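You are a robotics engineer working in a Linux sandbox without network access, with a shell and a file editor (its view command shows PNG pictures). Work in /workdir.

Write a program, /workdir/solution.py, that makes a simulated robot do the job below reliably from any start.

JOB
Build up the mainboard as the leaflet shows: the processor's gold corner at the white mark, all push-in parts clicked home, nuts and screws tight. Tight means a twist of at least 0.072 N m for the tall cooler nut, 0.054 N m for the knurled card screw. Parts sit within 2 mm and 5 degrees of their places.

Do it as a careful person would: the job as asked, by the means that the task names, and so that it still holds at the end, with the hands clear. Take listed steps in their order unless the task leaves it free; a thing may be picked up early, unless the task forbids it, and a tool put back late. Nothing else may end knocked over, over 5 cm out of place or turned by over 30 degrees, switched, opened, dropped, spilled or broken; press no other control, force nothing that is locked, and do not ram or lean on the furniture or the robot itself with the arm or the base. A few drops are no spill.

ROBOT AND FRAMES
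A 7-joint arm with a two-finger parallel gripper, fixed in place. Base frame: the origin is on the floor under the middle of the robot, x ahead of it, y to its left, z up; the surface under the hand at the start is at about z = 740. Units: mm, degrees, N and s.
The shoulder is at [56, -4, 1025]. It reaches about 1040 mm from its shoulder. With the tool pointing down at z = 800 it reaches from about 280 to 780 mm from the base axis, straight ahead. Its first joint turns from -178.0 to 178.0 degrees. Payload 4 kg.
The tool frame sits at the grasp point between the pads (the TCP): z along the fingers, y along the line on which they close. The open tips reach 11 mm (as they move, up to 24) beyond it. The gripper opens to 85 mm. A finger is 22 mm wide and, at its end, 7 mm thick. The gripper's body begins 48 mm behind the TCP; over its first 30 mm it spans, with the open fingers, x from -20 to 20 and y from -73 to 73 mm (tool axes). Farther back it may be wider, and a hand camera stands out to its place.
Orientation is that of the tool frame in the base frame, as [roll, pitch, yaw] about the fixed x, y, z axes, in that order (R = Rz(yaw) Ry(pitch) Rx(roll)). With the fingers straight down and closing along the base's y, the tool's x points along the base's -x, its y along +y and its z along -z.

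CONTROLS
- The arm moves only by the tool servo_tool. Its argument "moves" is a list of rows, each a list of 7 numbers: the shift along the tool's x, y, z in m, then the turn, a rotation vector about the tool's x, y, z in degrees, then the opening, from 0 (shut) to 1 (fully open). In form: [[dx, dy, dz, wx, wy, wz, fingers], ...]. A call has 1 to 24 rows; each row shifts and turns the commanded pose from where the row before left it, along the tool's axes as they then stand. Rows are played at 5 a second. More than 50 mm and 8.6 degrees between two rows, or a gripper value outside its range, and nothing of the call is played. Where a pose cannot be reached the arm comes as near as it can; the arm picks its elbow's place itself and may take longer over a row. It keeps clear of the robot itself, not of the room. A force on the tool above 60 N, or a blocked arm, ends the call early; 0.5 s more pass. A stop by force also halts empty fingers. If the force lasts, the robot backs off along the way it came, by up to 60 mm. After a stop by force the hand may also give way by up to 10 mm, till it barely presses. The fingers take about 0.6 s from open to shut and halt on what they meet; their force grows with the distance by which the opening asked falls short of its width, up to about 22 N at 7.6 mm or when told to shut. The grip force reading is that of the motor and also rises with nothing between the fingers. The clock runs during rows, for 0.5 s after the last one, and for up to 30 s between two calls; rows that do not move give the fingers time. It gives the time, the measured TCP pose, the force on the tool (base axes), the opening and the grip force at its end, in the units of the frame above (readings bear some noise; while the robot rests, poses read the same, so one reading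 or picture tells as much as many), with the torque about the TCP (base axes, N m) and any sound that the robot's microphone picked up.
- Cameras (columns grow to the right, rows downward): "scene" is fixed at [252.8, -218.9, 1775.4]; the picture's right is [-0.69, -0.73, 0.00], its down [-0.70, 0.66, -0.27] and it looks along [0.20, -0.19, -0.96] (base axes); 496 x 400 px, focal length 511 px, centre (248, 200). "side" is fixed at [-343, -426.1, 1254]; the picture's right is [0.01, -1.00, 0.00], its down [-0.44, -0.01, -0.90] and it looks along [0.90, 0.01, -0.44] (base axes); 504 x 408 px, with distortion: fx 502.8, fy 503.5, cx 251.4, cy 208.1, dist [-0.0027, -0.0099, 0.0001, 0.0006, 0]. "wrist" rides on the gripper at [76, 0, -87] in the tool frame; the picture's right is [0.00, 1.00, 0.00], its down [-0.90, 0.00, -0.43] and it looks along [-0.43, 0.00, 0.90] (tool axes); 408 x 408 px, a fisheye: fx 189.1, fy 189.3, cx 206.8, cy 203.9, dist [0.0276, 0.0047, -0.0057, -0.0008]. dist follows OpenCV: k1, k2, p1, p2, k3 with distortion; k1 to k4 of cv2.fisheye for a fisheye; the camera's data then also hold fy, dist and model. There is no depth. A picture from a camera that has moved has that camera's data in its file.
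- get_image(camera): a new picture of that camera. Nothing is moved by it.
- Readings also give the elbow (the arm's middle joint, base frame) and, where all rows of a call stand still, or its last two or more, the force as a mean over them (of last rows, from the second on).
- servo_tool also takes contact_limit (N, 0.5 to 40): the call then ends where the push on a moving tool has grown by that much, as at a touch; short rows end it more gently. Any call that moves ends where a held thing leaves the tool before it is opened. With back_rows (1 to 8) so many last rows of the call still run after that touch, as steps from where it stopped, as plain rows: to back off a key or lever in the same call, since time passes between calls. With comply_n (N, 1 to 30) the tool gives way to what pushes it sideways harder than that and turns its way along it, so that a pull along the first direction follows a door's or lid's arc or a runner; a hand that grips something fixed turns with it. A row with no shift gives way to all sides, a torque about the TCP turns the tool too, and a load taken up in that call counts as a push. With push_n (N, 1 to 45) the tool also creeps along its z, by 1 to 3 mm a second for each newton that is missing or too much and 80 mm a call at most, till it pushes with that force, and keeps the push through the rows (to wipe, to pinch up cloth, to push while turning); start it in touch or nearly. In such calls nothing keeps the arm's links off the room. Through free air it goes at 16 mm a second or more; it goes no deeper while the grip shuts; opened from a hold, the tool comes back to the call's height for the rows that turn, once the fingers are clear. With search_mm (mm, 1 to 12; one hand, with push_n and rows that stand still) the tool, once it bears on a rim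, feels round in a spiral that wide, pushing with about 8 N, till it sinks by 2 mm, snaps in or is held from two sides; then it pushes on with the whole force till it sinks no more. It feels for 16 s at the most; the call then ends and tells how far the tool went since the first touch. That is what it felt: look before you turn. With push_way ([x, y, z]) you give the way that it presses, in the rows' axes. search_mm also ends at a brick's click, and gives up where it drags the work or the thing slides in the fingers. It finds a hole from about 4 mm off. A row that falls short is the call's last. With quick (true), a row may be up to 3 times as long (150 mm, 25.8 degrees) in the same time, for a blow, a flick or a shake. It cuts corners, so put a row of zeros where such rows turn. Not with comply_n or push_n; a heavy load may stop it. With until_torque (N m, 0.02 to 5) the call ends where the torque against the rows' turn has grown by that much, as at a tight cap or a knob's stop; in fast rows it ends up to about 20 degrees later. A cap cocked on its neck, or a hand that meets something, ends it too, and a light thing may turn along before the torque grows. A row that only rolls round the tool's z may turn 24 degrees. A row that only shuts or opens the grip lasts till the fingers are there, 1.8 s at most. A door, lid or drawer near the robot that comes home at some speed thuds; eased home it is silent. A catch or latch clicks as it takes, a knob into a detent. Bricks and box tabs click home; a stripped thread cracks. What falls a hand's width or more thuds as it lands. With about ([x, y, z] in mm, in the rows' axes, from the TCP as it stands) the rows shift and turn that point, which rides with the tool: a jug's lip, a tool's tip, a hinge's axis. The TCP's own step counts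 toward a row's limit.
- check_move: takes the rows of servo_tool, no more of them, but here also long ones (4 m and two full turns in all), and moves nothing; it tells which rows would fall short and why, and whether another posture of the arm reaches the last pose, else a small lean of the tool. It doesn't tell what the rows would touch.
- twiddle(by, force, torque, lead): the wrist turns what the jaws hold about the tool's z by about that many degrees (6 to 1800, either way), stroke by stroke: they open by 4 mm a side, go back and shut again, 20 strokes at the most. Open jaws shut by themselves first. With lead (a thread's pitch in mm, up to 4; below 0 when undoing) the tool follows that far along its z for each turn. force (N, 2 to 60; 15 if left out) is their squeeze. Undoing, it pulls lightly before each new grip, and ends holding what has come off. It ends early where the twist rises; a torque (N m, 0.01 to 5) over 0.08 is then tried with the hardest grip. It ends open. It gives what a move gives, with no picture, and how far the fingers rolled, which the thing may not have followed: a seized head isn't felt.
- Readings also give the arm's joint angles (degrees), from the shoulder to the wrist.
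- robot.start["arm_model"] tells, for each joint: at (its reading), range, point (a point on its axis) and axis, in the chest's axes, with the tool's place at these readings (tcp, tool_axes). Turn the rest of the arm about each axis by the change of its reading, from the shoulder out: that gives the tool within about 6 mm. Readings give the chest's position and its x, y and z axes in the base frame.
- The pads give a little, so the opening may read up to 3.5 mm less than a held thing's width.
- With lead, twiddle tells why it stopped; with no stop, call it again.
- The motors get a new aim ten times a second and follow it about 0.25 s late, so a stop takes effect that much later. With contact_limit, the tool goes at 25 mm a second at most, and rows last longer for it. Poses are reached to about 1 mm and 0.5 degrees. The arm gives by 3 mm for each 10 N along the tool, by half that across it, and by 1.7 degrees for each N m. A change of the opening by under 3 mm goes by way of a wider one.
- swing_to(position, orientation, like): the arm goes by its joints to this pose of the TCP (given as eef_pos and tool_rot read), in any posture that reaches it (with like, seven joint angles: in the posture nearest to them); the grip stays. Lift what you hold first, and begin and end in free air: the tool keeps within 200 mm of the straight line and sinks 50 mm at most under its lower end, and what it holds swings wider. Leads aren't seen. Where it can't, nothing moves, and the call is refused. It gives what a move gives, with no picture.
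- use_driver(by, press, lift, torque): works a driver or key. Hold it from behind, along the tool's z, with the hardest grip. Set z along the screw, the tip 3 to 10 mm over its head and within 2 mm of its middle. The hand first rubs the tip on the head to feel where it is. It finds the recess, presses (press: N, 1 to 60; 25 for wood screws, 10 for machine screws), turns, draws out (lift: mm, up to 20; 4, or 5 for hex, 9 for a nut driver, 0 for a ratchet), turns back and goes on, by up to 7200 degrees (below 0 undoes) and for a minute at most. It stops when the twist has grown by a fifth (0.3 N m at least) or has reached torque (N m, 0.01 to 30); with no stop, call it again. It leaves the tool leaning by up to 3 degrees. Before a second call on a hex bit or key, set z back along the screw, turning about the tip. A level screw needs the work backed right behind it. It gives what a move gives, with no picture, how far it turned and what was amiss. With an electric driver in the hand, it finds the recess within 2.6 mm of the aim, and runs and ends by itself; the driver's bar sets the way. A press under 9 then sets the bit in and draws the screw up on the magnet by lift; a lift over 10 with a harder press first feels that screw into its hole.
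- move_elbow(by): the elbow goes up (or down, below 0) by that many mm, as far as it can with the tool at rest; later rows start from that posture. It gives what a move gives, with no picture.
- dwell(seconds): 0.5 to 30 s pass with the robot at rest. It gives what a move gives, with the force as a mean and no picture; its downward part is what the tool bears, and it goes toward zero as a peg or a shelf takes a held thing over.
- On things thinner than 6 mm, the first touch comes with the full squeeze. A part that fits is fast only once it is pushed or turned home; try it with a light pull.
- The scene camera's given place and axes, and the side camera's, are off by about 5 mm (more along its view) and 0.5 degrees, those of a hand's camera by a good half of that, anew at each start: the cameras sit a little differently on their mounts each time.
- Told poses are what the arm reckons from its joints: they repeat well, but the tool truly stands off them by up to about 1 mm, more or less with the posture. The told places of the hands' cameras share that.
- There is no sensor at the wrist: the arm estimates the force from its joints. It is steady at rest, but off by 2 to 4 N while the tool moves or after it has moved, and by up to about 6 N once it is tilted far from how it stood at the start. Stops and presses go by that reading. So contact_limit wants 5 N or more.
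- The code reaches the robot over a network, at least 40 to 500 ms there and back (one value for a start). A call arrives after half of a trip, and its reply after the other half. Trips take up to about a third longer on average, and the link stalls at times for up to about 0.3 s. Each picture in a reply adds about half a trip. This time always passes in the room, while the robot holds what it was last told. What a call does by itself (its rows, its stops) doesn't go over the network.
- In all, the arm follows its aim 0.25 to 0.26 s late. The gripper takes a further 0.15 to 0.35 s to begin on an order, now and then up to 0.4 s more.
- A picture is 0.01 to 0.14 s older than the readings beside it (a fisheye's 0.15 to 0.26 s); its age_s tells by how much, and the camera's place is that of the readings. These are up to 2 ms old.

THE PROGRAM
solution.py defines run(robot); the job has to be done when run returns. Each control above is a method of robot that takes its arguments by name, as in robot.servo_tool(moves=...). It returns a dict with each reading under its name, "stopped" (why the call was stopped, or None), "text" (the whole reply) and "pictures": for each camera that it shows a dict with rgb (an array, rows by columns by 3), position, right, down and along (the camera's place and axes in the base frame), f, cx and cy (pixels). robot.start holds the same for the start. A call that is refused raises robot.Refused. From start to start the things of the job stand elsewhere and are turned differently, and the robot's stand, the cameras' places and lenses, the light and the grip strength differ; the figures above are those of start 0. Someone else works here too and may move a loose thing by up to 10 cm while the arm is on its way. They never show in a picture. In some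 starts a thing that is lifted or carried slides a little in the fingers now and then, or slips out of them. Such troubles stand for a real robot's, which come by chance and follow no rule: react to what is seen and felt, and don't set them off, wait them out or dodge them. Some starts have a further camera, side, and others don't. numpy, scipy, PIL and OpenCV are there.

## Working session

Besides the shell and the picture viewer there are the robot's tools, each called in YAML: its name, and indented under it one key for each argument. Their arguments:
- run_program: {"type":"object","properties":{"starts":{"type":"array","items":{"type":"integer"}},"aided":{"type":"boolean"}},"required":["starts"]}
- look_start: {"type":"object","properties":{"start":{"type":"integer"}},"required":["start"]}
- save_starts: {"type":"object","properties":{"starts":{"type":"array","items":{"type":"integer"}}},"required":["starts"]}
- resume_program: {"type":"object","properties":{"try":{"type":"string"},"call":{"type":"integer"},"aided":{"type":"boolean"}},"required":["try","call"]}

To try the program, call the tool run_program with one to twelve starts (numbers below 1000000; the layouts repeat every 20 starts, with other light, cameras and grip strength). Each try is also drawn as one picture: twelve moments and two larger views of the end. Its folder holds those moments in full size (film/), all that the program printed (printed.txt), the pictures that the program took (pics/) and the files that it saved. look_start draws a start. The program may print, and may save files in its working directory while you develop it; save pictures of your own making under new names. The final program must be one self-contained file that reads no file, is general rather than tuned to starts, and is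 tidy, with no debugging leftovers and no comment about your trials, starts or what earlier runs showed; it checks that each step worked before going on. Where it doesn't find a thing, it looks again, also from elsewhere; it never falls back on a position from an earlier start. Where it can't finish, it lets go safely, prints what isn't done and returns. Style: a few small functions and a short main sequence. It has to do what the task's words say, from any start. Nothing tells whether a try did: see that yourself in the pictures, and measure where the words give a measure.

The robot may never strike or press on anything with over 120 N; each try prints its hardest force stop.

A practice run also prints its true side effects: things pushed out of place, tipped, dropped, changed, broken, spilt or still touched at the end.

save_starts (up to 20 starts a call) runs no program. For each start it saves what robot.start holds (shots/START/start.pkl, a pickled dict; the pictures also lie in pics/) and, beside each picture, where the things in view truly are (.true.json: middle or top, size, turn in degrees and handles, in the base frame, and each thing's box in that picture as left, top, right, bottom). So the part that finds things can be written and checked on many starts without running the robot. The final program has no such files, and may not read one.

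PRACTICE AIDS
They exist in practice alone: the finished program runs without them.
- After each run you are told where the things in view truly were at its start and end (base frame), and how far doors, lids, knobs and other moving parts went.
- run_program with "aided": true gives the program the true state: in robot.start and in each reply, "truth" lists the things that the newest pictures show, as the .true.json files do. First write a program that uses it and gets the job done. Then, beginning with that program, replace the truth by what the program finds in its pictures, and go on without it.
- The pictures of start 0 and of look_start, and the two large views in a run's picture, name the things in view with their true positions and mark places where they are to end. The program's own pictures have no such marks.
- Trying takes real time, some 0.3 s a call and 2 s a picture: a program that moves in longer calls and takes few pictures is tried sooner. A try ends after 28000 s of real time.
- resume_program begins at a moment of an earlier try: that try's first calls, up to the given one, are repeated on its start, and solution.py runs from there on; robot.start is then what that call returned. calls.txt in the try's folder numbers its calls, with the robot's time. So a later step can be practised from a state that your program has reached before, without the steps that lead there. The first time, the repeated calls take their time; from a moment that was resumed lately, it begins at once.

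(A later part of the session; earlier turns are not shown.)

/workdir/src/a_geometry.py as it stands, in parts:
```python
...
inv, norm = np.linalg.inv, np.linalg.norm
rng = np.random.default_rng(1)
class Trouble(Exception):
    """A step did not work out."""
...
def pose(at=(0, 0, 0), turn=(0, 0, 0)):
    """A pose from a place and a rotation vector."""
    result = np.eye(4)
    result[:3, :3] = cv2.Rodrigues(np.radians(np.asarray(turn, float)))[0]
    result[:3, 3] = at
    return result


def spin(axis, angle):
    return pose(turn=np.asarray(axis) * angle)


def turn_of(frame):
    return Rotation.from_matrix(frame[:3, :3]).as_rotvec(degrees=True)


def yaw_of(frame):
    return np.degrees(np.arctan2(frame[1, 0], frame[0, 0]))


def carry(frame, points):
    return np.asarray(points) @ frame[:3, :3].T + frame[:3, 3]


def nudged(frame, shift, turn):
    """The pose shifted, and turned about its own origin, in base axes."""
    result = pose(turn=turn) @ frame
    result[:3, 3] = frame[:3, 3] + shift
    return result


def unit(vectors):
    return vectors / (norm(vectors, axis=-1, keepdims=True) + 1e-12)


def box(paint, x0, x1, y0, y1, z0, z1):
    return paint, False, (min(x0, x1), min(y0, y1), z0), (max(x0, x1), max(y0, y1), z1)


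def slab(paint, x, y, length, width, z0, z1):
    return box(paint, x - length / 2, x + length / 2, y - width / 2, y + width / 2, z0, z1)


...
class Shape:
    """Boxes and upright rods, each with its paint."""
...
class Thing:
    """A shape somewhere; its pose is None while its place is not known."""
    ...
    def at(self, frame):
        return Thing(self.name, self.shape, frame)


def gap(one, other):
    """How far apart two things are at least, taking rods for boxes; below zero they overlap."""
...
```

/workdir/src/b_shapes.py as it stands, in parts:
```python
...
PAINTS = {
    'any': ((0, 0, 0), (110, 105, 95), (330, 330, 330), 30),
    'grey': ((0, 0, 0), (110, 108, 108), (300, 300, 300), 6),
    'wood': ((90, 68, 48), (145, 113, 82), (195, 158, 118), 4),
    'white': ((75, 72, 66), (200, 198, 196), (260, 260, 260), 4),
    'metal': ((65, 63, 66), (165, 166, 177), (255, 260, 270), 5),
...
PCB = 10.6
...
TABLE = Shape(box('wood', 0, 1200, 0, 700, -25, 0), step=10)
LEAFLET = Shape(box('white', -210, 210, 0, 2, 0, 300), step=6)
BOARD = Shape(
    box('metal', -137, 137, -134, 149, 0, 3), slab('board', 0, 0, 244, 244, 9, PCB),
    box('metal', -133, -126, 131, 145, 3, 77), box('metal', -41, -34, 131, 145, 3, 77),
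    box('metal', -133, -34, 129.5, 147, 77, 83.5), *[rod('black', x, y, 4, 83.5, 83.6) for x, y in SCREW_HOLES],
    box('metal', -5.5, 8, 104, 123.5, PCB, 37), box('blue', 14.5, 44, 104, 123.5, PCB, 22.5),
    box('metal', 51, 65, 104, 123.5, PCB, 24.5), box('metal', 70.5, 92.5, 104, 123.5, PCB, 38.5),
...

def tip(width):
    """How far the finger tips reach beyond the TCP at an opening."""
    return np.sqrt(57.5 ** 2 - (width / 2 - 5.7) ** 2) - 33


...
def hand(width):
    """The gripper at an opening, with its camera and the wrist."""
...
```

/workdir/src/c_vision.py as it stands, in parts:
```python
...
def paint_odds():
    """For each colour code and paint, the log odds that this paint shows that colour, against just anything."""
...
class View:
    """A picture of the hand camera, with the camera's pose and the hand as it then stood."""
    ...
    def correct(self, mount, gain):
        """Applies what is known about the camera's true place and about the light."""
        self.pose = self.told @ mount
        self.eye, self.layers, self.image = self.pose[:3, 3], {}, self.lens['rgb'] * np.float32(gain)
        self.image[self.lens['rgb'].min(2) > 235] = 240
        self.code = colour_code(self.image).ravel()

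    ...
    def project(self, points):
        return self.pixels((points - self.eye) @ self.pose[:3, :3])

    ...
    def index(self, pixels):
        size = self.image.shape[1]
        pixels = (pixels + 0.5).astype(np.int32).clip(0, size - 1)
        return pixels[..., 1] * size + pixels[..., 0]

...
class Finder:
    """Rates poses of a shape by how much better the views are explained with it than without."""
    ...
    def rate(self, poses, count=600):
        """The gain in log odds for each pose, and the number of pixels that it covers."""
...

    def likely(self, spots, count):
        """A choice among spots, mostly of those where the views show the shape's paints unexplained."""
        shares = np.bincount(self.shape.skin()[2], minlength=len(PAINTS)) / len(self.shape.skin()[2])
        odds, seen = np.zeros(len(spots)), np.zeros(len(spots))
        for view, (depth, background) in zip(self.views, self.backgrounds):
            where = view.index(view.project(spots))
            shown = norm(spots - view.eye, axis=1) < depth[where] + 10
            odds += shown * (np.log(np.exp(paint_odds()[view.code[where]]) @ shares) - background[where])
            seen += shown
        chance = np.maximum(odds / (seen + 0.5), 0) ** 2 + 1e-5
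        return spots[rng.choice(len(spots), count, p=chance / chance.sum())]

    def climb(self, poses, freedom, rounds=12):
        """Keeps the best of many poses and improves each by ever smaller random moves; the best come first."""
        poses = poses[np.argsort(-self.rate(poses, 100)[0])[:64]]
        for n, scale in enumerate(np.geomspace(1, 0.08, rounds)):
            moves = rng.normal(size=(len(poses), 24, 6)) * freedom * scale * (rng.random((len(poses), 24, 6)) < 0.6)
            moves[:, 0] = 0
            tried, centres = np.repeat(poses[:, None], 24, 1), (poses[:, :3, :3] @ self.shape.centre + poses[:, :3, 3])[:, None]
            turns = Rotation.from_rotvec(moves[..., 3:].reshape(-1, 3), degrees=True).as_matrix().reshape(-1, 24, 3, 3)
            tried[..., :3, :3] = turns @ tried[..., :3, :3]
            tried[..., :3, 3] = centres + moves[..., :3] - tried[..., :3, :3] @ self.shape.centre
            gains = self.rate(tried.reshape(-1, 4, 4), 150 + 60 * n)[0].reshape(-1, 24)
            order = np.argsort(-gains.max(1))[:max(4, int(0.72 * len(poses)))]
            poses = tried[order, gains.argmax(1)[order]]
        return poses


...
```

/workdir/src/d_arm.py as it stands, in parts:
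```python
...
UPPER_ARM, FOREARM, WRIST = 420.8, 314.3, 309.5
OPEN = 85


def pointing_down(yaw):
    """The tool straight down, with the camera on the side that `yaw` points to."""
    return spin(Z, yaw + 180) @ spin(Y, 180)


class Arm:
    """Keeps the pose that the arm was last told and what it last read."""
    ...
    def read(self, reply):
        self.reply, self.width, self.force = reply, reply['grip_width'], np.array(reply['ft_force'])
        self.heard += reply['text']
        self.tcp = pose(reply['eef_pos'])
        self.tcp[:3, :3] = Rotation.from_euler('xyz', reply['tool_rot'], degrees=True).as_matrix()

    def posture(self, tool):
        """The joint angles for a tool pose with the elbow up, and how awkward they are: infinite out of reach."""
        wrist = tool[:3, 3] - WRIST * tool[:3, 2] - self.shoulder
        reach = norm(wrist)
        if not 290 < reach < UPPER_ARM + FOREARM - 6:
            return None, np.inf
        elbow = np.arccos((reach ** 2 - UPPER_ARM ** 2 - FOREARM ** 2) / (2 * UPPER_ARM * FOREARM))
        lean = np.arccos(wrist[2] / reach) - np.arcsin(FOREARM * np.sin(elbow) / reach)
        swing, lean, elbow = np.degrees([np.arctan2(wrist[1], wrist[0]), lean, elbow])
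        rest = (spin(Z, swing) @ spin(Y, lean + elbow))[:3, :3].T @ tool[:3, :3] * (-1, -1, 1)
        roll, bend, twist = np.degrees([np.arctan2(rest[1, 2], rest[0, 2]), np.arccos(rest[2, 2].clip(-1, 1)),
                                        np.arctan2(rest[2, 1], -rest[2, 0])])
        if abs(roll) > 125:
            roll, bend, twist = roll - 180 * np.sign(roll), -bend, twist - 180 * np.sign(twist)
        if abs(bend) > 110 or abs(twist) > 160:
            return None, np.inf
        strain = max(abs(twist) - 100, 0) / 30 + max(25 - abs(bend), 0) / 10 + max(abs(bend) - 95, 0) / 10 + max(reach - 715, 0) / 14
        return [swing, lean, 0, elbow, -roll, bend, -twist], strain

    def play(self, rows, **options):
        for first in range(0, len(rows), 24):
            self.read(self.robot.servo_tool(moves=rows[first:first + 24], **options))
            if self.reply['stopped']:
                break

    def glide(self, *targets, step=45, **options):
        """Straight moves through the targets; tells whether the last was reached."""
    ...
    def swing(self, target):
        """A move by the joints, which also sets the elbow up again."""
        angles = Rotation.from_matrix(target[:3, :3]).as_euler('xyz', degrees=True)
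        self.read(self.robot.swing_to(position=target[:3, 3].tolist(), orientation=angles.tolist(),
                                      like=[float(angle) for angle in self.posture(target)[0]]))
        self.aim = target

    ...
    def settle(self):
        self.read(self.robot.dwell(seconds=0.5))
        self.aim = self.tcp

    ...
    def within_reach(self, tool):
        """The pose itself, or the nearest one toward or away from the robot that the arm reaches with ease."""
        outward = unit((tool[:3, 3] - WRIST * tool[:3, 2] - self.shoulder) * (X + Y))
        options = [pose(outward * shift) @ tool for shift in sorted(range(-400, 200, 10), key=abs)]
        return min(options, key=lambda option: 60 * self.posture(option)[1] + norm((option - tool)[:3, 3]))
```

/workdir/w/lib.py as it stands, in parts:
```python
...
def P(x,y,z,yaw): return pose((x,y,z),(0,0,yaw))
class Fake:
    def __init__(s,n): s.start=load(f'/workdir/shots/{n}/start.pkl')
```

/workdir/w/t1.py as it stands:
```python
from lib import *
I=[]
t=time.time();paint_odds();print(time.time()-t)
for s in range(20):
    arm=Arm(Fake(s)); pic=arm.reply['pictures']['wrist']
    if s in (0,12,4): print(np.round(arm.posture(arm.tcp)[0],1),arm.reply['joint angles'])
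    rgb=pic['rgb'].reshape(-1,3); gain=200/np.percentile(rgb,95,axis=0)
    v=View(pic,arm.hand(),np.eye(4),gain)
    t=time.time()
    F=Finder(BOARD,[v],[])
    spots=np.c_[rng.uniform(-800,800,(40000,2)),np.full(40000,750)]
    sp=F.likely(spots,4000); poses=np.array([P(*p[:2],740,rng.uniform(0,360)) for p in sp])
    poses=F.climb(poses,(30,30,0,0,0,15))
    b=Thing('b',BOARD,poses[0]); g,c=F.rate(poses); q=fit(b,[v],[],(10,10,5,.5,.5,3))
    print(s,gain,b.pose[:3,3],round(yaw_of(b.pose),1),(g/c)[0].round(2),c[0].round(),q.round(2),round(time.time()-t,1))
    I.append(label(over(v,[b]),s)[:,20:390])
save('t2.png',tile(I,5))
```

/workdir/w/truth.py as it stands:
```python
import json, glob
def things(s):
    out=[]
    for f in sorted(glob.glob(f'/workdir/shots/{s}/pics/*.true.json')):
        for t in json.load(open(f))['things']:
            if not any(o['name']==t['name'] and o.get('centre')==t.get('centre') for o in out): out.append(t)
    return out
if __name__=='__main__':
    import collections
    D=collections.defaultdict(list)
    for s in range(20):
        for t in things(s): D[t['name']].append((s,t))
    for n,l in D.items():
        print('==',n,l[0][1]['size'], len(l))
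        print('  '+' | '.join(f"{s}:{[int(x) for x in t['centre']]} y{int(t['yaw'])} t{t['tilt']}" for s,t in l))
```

```bash
cd /workdir; python3 - <<'E'
p='/workdir/src/c_vision.py'; s=open(p).read()
a=s.index('    def likely('); b=s.index('    def climb(')
s=s[:a]+'''    def guesses(self, spots, stances, count=4000):
        """Poses in any of the stances and any yaw, mostly at spots where the shape's first paint is unexplained."""
        odds, seen = np.zeros(len(spots)), np.zeros(len(spots))
        for view, (depth, background) in zip(self.views, self.backgrounds):
            where = view.index(view.project(spots))
            shown = norm(spots - view.eye, axis=1) < depth[where] + 10
            odds += shown * (paint_odds()[view.code[where], self.shape.paint[0]] - background[where])
            seen += shown
        chance = np.maximum(odds / (seen + 0.5), 0) ** 3 + 1e-6
        poses = np.array(stances)[rng.integers(len(stances), size=count)]
        poses[:, :3, :3] = Rotation.from_euler('z', rng.uniform(0, 2 * np.pi, (count, 1))).as_matrix() @ poses[:, :3, :3]
        anchors = self.shape.middle[0] + self.shape.half[0] * rng.uniform(-0.8, 0.8, (count, 3))
        places = spots[rng.choice(len(spots), count, p=chance / chance.sum())] - np.einsum('nij,nj->ni', poses[:, :3, :3], anchors)
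        poses[:, :2, 3] = places[:, :2]
        return poses

'''+s[b:]
open(p,'w').write(s)
p='/workdir/src/b_shapes.py'; s=open(p).read()
s=s.replace("box('metal', -137, 137, -134, 149, 0, 3), slab('board', 0, 0, 244, 244, 9, PCB),","slab('board', 0, 0, 244, 244, 9, PCB), box('metal', -137.2, 137.2, -133.5, 149.2, 0, 3),")
open(p,'w').write(s)
p='/workdir/w/t1.py'; s=open(p).read()
s=s.replace("sp=F.likely(spots,4000); poses=np.array([P(*p[:2],740,rng.uniform(0,360)) for p in sp])","poses=F.guesses(spots,[pose(740*Z)])")
open(p,'w').write(s)
E
cd w; python3 t1.py | cut -c1-90
```

```text
0.26497840881347656
[ -45.    15.7    0.    89.7   -0.    74.5 -135. ] [-43.4, 15.7, 2.3, 89.8, -0.6, 74.5, -1
0 [0.93 1.02 1.15] [ 734.04 -721.43  740.23] 59.4 0.49 2431.0 0.15 0.3
1 [0.94 1.03 1.13] [ 355.69 -428.66  738.17] -134.8 0.59 24296.0 0.46 0.2
2 [0.89 0.94 1.04] [ 626.23 -751.99  742.58] 108.3 0.28 146.0 0.19 0.2
3 [0.86 0.98 1.18] [ 289.74 -430.15  729.81] -135.1 0.68 27912.0 0.38 0.2
[-121.2   12.7    0.    84.5    0.1   83.   -58.9] [-121.0, 12.7, 0.5, 84.5, 0.0, 83.0, -5
4 [0.83 0.9  0.99] [ 587.53 -422.08  741.72] 131.1 0.87 372.0 0.33 0.2
5 [0.88 0.99 1.12] [ 111.81 -442.39  739.63] 103.1 2.65 316.0 0.1 0.2
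6 [1.09 1.17 1.3 ] [ 609.2  -859.56  738.95] -115.7 0.69 1249.0 0.13 0.2
7 [0.84 0.94 1.05] [ 660.96 -834.3   746.65] -80.8 0.14 3190.0 0.09 0.2
8 [1.1  1.14 1.32] [ 352.47 -429.01  739.06] -135.3 0.66 20496.0 0.45 0.2
9 [1.14 1.17 1.31] [  56.76 -509.43  739.92] 106.6 3.09 139.0 0.06 0.2
10 [0.89 0.98 1.15] [ 396.03 -328.07  743.93] -134.9 0.59 32783.0 0.27 0.2
11 [1.08 1.15 1.23] [ 353.7  -358.83  736.49] -134.8 0.64 20775.0 0.38 0.2
[ -60.6   16.2    0.    81.3   -0.    82.5 -119.4] [-60.9, 16.2, -0.2, 81.3, 0.0, 82.5, -1
12 [0.89 0.94 1.02] [ 724.61 -774.25  739.67] -100.4 0.39 451.0 0.08 0.2
13 [1.03 1.09 1.25] [ 508.55 -896.91  741.22] 4.7 0.45 640.0 0.2 0.2
14 [1.11 1.16 1.23] [ -22.03 -691.23  739.27] -21.5 0.27 863.0 0.1 0.2
15 [1.03 1.08 1.15] [ 691.39 -724.82  740.59] 155.2 1.46 264.0 0.15 0.2
16 [1.01 1.07 1.17] [ 740.12 -727.94  739.54] -141.5 -0.55 1827.0 0.12 0.2
17 [0.94 0.99 1.09] [ 423.06 -119.29  736.88] 31.8 0.74 3227.0 0.1 0.2
18 [1.02 1.08 1.17] [ 323.85 -396.23  739.74] -135.0 0.67 25704.0 0.41 0.2
19 [0.96 1.13 1.31] [ 750.46 -573.92  738.16] 53.6 0.91 715.0 0.14 0.2/workdir/w/t1.py:15: RuntimeWarning: invalid value encountered in divide
  print(s,gain,b.pose[:3,3],round(yaw_of(b.pose),1),(g/c)[0].round(2),c[0].round(),q.round(2),round(time.time()-t,1))
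```

```bash
cd /workdir; python3 - <<'E'
p='/workdir/src/b_shapes.py'; s=open(p).read()
s=s.replace("slab('board', 0, 0, 244, 244, 9, PCB), box('metal', -137.2, 137.2, -133.5, 149.2, 0, 3),","slab('board', 0, 0, 244, 244, 9, PCB), slab('metal', 0, 0, 234, 234, 3, 9),\n    box('metal', -137.2, 137.2, -133.5, 149.2, 0, 3),")
open(p,'w').write(s)
E
cd w; python3 t1.py | cut -c1-90
```

```text
0.25369787216186523
[ -45.    15.7    0.    89.7   -0.    74.5 -135. ] [-43.4, 15.7, 2.3, 89.8, -0.6, 74.5, -1
0 [0.93 1.02 1.15] [ 462.37 -397.55  744.17] -134.8 1.35 14133.0 0.42 0.3
1 [0.94 1.03 1.13] [ 355.69 -428.66  738.17] -134.8 1.54 14266.0 0.46 0.2
2 [0.89 0.94 1.04] [ 319.81 -396.19  739.28] -135.3 0.47 8546.0 0.28 0.2
3 [0.86 0.98 1.18] [ 289.74 -430.14  729.82] -135.1 1.78 16802.0 0.38 0.2
[-121.2   12.7    0.    84.5    0.1   83.   -58.9] [-121.0, 12.7, 0.5, 84.5, 0.0, 83.0, -5
4 [0.83 0.9  0.99] [ 280.65 -766.47  735.18] -46.6 0.62 1058.0 0.22 0.2
5 [0.88 0.99 1.12] [ 356.34 -357.61  739.03] -134.8 0.69 15192.0 0.39 0.2
6 [1.09 1.17 1.3 ] [ 533.63 -883.68  735.07] -56.1 1.07 701.0 0.18 0.2
7 [0.84 0.94 1.05] [ 427.42 -434.7   739.12] -135.2 0.48 8652.0 0.4 0.2
8 [1.1  1.14 1.32] [ 352.47 -429.01  739.06] -135.3 1.68 12834.0 0.45 0.2
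9 [1.14 1.17 1.31] [ 286.67 -428.72  737.82] -135.0 1.21 9297.0 0.44 0.2
10 [0.89 0.98 1.15] [ 396.03 -328.07  743.93] -134.9 1.57 19368.0 0.27 0.2
11 [1.08 1.15 1.23] [ 353.7  -358.83  736.51] -134.8 1.56 12397.0 0.38 0.2
[ -60.6   16.2    0.    81.3   -0.    82.5 -119.4] [-60.9, 16.2, -0.2, 81.3, 0.0, 82.5, -1
12 [0.89 0.94 1.02] [ 359.7  -425.14  737.11] -134.9 0.99 13747.0 0.4 0.2
13 [1.03 1.09 1.25] [ 493.26 -829.85  738.59] -63.0 0.41 1099.0 0.15 0.2
14 [1.11 1.16 1.23] [ 356.36 -429.35  731.32] -135.1 1.39 11833.0 0.42 0.2
15 [1.03 1.08 1.15] [ 356.44 -501.99  740.91] -135.1 0.79 7631.0 0.33 0.2
16 [1.01 1.07 1.17] [ 351.6  -426.63  737.03] -135.0 1.11 13439.0 0.41 0.2
17 [0.94 0.99 1.09] [478.74 -92.16 741.91] 61.6 1.09 1797.0 0.11 0.2
18 [1.02 1.08 1.17] [ 323.84 -396.23  739.74] -135.0 1.54 15135.0 0.41 0.2
19 [0.96 1.13 1.31] [ 464.34 -321.86  734.03] -134.8 0.65 6525.0 0.28 0.2
```

```bash
cd /workdir; python3 - <<'E'
p='/workdir/src/d_arm.py'; s=open(p).read()
s=s.replace('''    def play(self, rows''','''    def tool_at(self, angles):
        tool = pose(self.shoulder)
        for roll, bend, length in zip(angles[0:6:2] * (1, -1, -1), angles[1:6:2], (UPPER_ARM, FOREARM, WRIST)):
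            tool = tool @ spin(Z, roll) @ spin(Y, bend) @ pose(length * Z)
        return tool @ spin(Z, 180 - angles[6])

    def play(self, rows''')
s=s.replace("return [swing, lean, 0, elbow, -roll, bend, -twist], strain","return np.array([swing, lean, 0, elbow, -roll, bend, -twist]), strain")
s=s.replace("like=[float(angle) for angle in self.posture(target)[0]]","like=self.posture(target)[0].tolist()")
open(p,'w').write(s)
p='/workdir/src/b_shapes.py'; s=open(p).read()
s=s.replace('''def tip(width):''','''PADS = Shape(*[box('black', -10.8, 10.8, s * 42.6, s * 49.7, -26.4, 10.8) for s in (-1, 1)], step=1)


def tip(width):''')
open(p,'w').write(s)
E
cat > src/e_world.py <<'E'
# ---------------------------------------------------------------- the work place

FLAT = (3, 3, 1, 0.05, 0.05, 3)


class World:
    """The arm, and what is known about the things round it."""

    def __init__(self, robot):
        self.arm, self.mount, self.gain, self.level = Arm(robot), np.eye(4), np.ones(3), 740
        self.board, self.table, self.leaflet = Thing('board', BOARD), Thing('table', TABLE), Thing('leaflet', LEAFLET)
        self.things, self.held = [self.board, self.table, self.leaflet], None

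    def others(self, *apart):
        return [thing for thing in self.things if thing.pose is not None and thing not in apart]

    def carried(self, tool):
        """The hand at a tool pose, and what it holds."""
        load = [self.held[0].at(tool @ self.held[1])] if self.held else []
        return [self.arm.hand().at(tool), *load]

    def room(self, movers, *apart):
        return min((gap(mover, thing) for mover in movers for thing in self.others(*apart)), default=np.inf)

    def raised(self, tool, height):
        """The pose lifted till all that the arm carries is that high above the table."""
        lowest = min(carry(thing.pose, thing.shape.hull)[:, 2].min() for thing in self.carried(tool))
        return self.arm.within_reach(pose(max(self.level + height - lowest, 0) * Z) @ tool)

    def travel(self, target):
        """Up, across and down to the target, no higher than it takes to clear everything."""
        arm, apart = self.arm, self.held[:1] if self.held else ()
        for height in range(70, 300, 25):
            start, end = self.raised(arm.aim, height), self.raised(target, height)
            first, last = arm.posture(start)[0], arm.posture(end)[0]
            straight = first is None or (abs(first - last).max() < 40 and abs(arm.reply['joint angles'][2]) < 15)
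            path = between(start, end, 12) if straight else [arm.tool_at(a) for a in np.linspace(first, last, 16)]
            if all(self.room(self.carried(tool), *apart) > 18 for tool in path):
                break
        if straight:
            arrived = arm.glide(start, end, target)
        else:
            arm.glide(start)
            arm.swing(end)
            arrived = not arm.reply['stopped'] and arm.glide(target)
        if not arrived:
            raise Trouble('the arm did not get where it was sent')

    def snap(self):
        self.arm.settle()
        picture = self.arm.robot.get_image(camera='wrist')['pictures']['wrist']
        return View(picture, self.arm.hand(), self.mount, self.gain)

    def look(self, point, yaw, distance, tilt=0):
        """A picture of a point from that far above it, the camera facing `yaw` from the fingers."""
        tool = pointing_down(yaw) @ spin(Y, tilt)
        tool[:3, 3] = point - tool[:3, :3] @ (CAMERA + distance * Z)
        self.travel(self.arm.within_reach(tool))
        return self.snap()

    def spots(self, middle, radius, count=30000):
        """Random spots just above the table, round a point."""
        spots = np.c_[rng.uniform(-radius, radius, (count, 2)) + middle[:2], self.level + rng.uniform(5, 35, count)]
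        return spots[norm(spots[:, :2] - middle[:2], axis=1) < radius]


def guess_gain(picture):
    """A first white balance, from all that has the hue of the table."""
    rgb = picture['rgb'].reshape(-1, 3).astype(float)
    wood = (rgb[:, 0] > 100) & (rgb[:, 0] > 1.1 * rgb[:, 1]) & (rgb[:, 0] > 1.45 * rgb[:, 2])
    return PAINTS['wood'][1] / np.median(rgb[wood], axis=0) * 1.1 if wood.sum() > 500 else np.ones(3)


def find_board(world):
    """Looks for the board where the first picture suggests it, and then all round the robot."""
    arm, board = world.arm, world.board
    picture = arm.reply['pictures']['wrist']
    world.gain = guess_gain(picture)
    view = View(picture, arm.hand(), world.mount, world.gain)
    spots = world.spots(arm.shoulder, 900)
    hint = np.median(Finder(BOARD, [view], []).guesses(spots, [np.eye(4)])[:, :3, 3], axis=0) - arm.shoulder
    for turn in (0, -45, 45, -90, 90):
        yaw = np.degrees(np.arctan2(hint[1], hint[0])) + turn
        view = world.look(carry(spin(Z, yaw), (540, 0, world.level)) + arm.shoulder * (X + Y), yaw, 420)
        world.gain = guess_gain(view.lens)
        view.correct(world.mount, world.gain)
        finder = Finder(BOARD, [view], [])
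        board.pose = finder.climb(finder.guesses(spots, [pose(world.level * Z)]), (30, 30, 0, 0, 0, 15))[0]
        if fit(board, [view], [], (10, 10, 5, 0.5, 0.5, 3)) > 0.22 and finder.rate(board.pose[None])[1][0] > 5000:
            return view
    raise Trouble('the board was not found')


def survey(world):
    """Pictures of the whole work place, and of the board from all sides."""
    def look(x, y, turn, distance, tilt=0):
        return world.look(carry(world.board.pose, (x, y, 0)), yaw_of(world.board.pose) + 90 + turn, distance, tilt)
    views = [look(0, -10, -90, 230, -20), look(0, -10, 90, 230, -20)]
    return views + [look(x, y, 0, 280) for x, y in ((-110, -120), (-310, -120), (-310, 90), (-110, 90),
                                                    (110, 90), (310, 90), (310, -120), (110, -120))]


E
python3 - <<'E'
p='/workdir/src/a_geometry.py'; s=open(p).read()
s=s.replace('''def unit(vectors):''','''def between(start, end, count):
    """Poses along the straight way from one to the other."""
    turn = turn_of(end @ inv(start))
    return [nudged(start, (end - start)[:3, 3] * share, turn * share) for share in np.linspace(0, 1, count)]


def unit(vectors):''')
open(p,'w').write(s)
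p='/workdir/src/d_arm.py'; s=open(p).read()
s=s.replace("OPEN = 85\n","OPEN, CAMERA = 85, np.array([76, 0, -87])\n")
open(p,'w').write(s)
E
cat > w/build.py <<'E'
import glob,sys
src=''.join(open(f).read() for f in sorted(glob.glob('/workdir/src/[a-y]_*.py')))
for f in sys.argv[1:]: src+='\n\n'+open(f).read()
open('/workdir/solution.py','w').write(src.rstrip()+'\n')
E
cat > w/dev_survey.py <<'E'
import pickle,time,traceback
class Spy:
    def __init__(s,robot): s.robot=robot; s.start=robot.start; s.Refused=robot.Refused; s.last=robot.start; s.shots=[]
    def __getattr__(s,name):
        def call(**k):
            t=s.last['clock']
            r=getattr(s.robot,name)(**k)
            if name=='get_image': s.shots.append((r['pictures']['wrist'],{k:v for k,v in s.last.items() if k not in('pictures','arm_model')}))
            else:
                s.last=r
                if name=='swing_to': print(name,round(r['clock']-t,1),np.round(k['like']),r['joint angles'],r['stopped'])
            return r
        return call
def run(robot):
    robot=Spy(robot); world=World(robot)
    try:
        find_board(world); print('board',world.board.pose[:3,3].round(1),yaw_of(world.board.pose),world.gain.round(2),len(robot.shots))
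        survey(world)
    except Exception: print(traceback.format_exc()[-700:])
    pickle.dump((robot.shots,world.board.pose),open('survey.pkl','wb'))
E
python3 w/build.py w/dev_survey.py
```

```text
(no output)
```

run_program:
  starts: [0,6]

```text
start 0: the program ran to its end; ended at 65 s after 45 calls; force stops 0; side effects: none; picture: runs/008_start0/film.png
truly, at the start (base frame, mm): processor middle [226.0, -580.0, 763.0], turned -135.0 degrees; processor heat sink middle [560.0, -167.0, 757.0], turned -136.0 degrees; coin cell middle [288.0, -528.0, 763.0], turned -135.0 degrees; beeper middle [417.0, -505.0, 758.0], turned -15.0 degrees; tall cooler nut middle [242.0, -411.0, 759.0], turned -170.0 degrees; tall cooler nut middle [179.0, -435.0, 759.0], turned 159.0 degrees; small cooler fan middle [716.0, -157.0, 747.0], turned 141.0 degrees; square chipset heat sink middle [558.0, -65.0, 748.0], turned -154.0 degrees; long regulator heat sink middle [443.0, -147.0, 751.0], turned -8.0 degrees; long memory card middle [367.0, -633.0, 763.0], turned -133.0 degrees; long memory card middle [390.0, -655.0, 763.0], turned -133.0 degrees; long memory card middle [414.0, -677.0, 763.0], turned -133.0 degrees; graphics card middle [708.0, -334.0, 785.0], turned -22.0 degrees; knurled card screw middle [321.0, -460.0, 751.0], turned -151.0 degrees; network card middle [373.0, -281.0, 761.0], turned -68.0 degrees; knurled card screw middle [287.0, -586.0, 746.0], turned 45.0 degrees
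truly, at the end (base frame, mm): processor middle [226.0, -580.0, 763.0], turned -135.0 degrees; processor heat sink middle [560.0, -167.0, 757.0], turned -136.0 degrees; coin cell middle [288.0, -528.0, 763.0], turned -135.0 degrees; beeper middle [417.0, -505.0, 758.0], turned -15.0 degrees; tall cooler nut middle [242.0, -411.0, 759.0], turned -170.0 degrees; tall cooler nut middle [179.0, -435.0, 759.0], turned 159.0 degrees; small cooler fan middle [716.0, -157.0, 747.0], turned 141.0 degrees; square chipset heat sink middle [558.0, -65.0, 748.0], turned -154.0 degrees; long regulator heat sink middle [443.0, -147.0, 751.0], turned -8.0 degrees; long memory card middle [367.0, -633.0, 763.0], turned -133.0 degrees; long memory card middle [390.0, -655.0, 763.0], turned -133.0 degrees; long memory card middle [414.0, -677.0, 763.0], turned -133.0 degrees; graphics card middle [708.0, -334.0, 785.0], turned -22.0 degrees; knurled card screw middle [321.0, -460.0, 751.0], turned -151.0 degrees; network card middle [373.0, -281.0, 761.0], turned -68.0 degrees; knurled card screw middle [287.0, -586.0, 746.0], turned 45.0 degrees
swing_to 7.5 [-44.  21.   0.  75.   0.  84.   0.] [-45.0, 21.3, -1.5, 75.0, 0.6, 83.9, -0.7] None
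board [ 466.6 -389.5  743.7] -134.91398447585087 [0.91 0.96 1.07] 1
swing_to 4.4 [-52.  41.   0.  76. -22.  67. -73.] [-50.9, 41.4, 2.8, 76.2, -23.6, 67.2, -71.7] None
swing_to 8.0 [-35.  42.   0.  75.  21.  68.  71.] [-36.3, 41.9, -1.4, 75.1, 22.1, 68.1, 71.0] None
swing_to 5.2 [-27.  18.   0. 107.  -0.  55. -18.] [-24.7, 17.7, 2.7, 107.3, -0.9, 55.0, -17.1] None
swing_to 3.0 [-16.  55.   0.  38.  -0.  87. -29.] [-16.0, 55.6, 0.0, 37.6, 0.1, 86.9, -28.8] None
swing_to 3.0 [-84.  28.   0.  91.   0.  62.  39.] [-82.9, 27.7, 1.8, 90.8, -0.7, 61.3, 39.8] None

start 6: the program ran to its end; ended at 77 s after 45 calls; force stops 0; side effects: none; picture: runs/008_start6/film.png
truly, at the start (base frame, mm): processor middle [158.0, -635.0, 763.0], turned -139.0 degrees; processor heat sink middle [528.0, -183.0, 757.0], turned -133.0 degrees; coin cell middle [223.0, -588.0, 763.0], turned -139.0 degrees; beeper middle [481.0, -446.0, 758.0], turned -69.0 degrees; tall cooler nut middle [260.0, -368.0, 759.0], turned 7.0 degrees; tall cooler nut middle [160.0, -416.0, 759.0], turned -73.0 degrees; small cooler fan middle [685.0, -185.0, 747.0], turned 80.0 degrees; square chipset heat sink middle [753.0, -287.0, 748.0], turned -144.0 degrees; long regulator heat sink middle [564.0, -69.0, 751.0], turned -41.0 degrees; long memory card middle [280.0, -680.0, 763.0], turned -131.0 degrees; long memory card middle [304.0, -701.0, 763.0], turned -131.0 degrees; long memory card middle [328.0, -723.0, 763.0], turned -131.0 degrees; graphics card middle [403.0, -461.0, 771.0], turned 129.0 degrees; knurled card screw middle [286.0, -472.0, 754.0], turned 82.0 degrees; network card middle [566.0, -356.0, 758.0], turned -135.0 degrees; knurled card screw middle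 [303.0, -555.0, 751.0], turned 41.0 degrees
truly, at the end (base frame, mm): processor middle [158.0, -635.0, 763.0], turned -139.0 degrees; processor heat sink middle [528.0, -183.0, 757.0], turned -133.0 degrees; coin cell middle [223.0, -588.0, 763.0], turned -139.0 degrees; beeper middle [481.0, -446.0, 758.0], turned -69.0 degrees; tall cooler nut middle [260.0, -368.0, 759.0], turned 7.0 degrees; tall cooler nut middle [160.0, -416.0, 759.0], turned -73.0 degrees; small cooler fan middle [685.0, -185.0, 747.0], turned 80.0 degrees; square chipset heat sink middle [753.0, -287.0, 748.0], turned -144.0 degrees; long regulator heat sink middle [564.0, -69.0, 751.0], turned -41.0 degrees; long memory card middle [280.0, -680.0, 763.0], turned -131.0 degrees; long memory card middle [304.0, -701.0, 763.0], turned -131.0 degrees; long memory card middle [328.0, -723.0, 763.0], turned -131.0 degrees; graphics card middle [403.0, -461.0, 771.0], turned 129.0 degrees; knurled card screw middle [286.0, -472.0, 754.0], turned 82.0 degrees; network card middle [566.0, -356.0, 758.0], turned -135.0 degrees; knurled card screw middle [303.0, -555.0, 751.0], turned 41.0 degrees
swing_to 6.2 [-44.  21.   0.  75.   0.  84.   0.] [-44.9, 21.1, -1.3, 75.2, 0.6, 83.6, -0.7] None
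board [ 433.3 -428.9  743.4] -135.02829616316336 [1.16 1.22 1.33] 1
swing_to 4.5 [-57.  43.   0.  73. -21.  70. -69.] [-56.8, 43.1, 1.6, 72.8, -22.0, 70.2, -68.3] None
swing_to 8.3 [-40.  42.   0.  76.  22.  66.  76.] [-40.6, 41.6, 0.1, 75.9, 21.8, 65.7, 76.1] None
swing_to 5.3 [-34.  17.   0. 109.  -0.  55. -11.] [-32.3, 16.6, 2.7, 108.7, -1.0, 54.6, -9.7] None
swing_to 3.1 [-20.  52.   0.  46.  -0.  83. -25.] [-20.5, 51.7, -0.6, 45.7, 0.4, 82.7, -25.1] None
swing_to 3.5 [-88.  32.   0.  83.   0.  65.  43.] [-87.8, 32.2, 1.0, 83.0, -0.5, 64.6, 43.8] None
```

```bash
cd /workdir; python3 - <<'E'
p='/workdir/src/e_world.py'; s=open(p).read()
a=s.index("            first, last = arm.posture(start)"); b=s.index("            if all(self.room(")
s=s[:a]+'''            path = between(start, end, 16)
            postures = [arm.posture(tool)[0] for tool in path]
            straight = (all(angles is not None for angles in postures) and abs(np.diff(postures, axis=0)).max() < 20
                        and abs(postures[0] - arm.reply['joint angles']).max() < 25)
            if not straight:
                first = arm.reply['joint angles'] if postures[0] is None else postures[0]
                path = [arm.tool_at(angles) for angles in np.linspace(first, postures[-1], 16)]
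'''+s[b:]
open(p,'w').write(s)
import sys; sys.path.insert(0,'w')
from truth import things
import pickle
D={}
for n in range(20):
    st=pickle.load(open(f'shots/{n}/start.pkl','rb')); T=things(n)
    g=lambda k:[t['centre'] for t in T if t['name']==k]
    D[n]=(st['eef_pos'],g('graphics card')[0],g('network card')[0],g('knurled card screw')[0],g('square chipset heat sink')[0])
s=open('w/dev_survey.py').read()
s=s.replace("                if name=='swing_to': print(name,round(r['clock']-t,1),np.round(k['like']),r['joint angles'],r['stopped'])\n","")
s=s.replace("        survey(world)\n","""        survey(world)
        n=min(LAY,key=lambda k:norm(np.subtract(LAY[k][0],robot.start['eef_pos']))); _,g,c,sc,ch=LAY[n]
        for p,turns in((sc,(0,)),(g,(-50,50)),(c,(50,-50)),(ch,(0,))):
            for t in turns: world.look(np.array(p),np.degrees(np.arctan2(p[1],p[0]-60))+t,185,-10)
""")
open('w/dev_survey.py','w').write('LAY=%r\n'%D+s)
E
python3 w/build.py w/dev_survey.py
```

```text
(no output)
```

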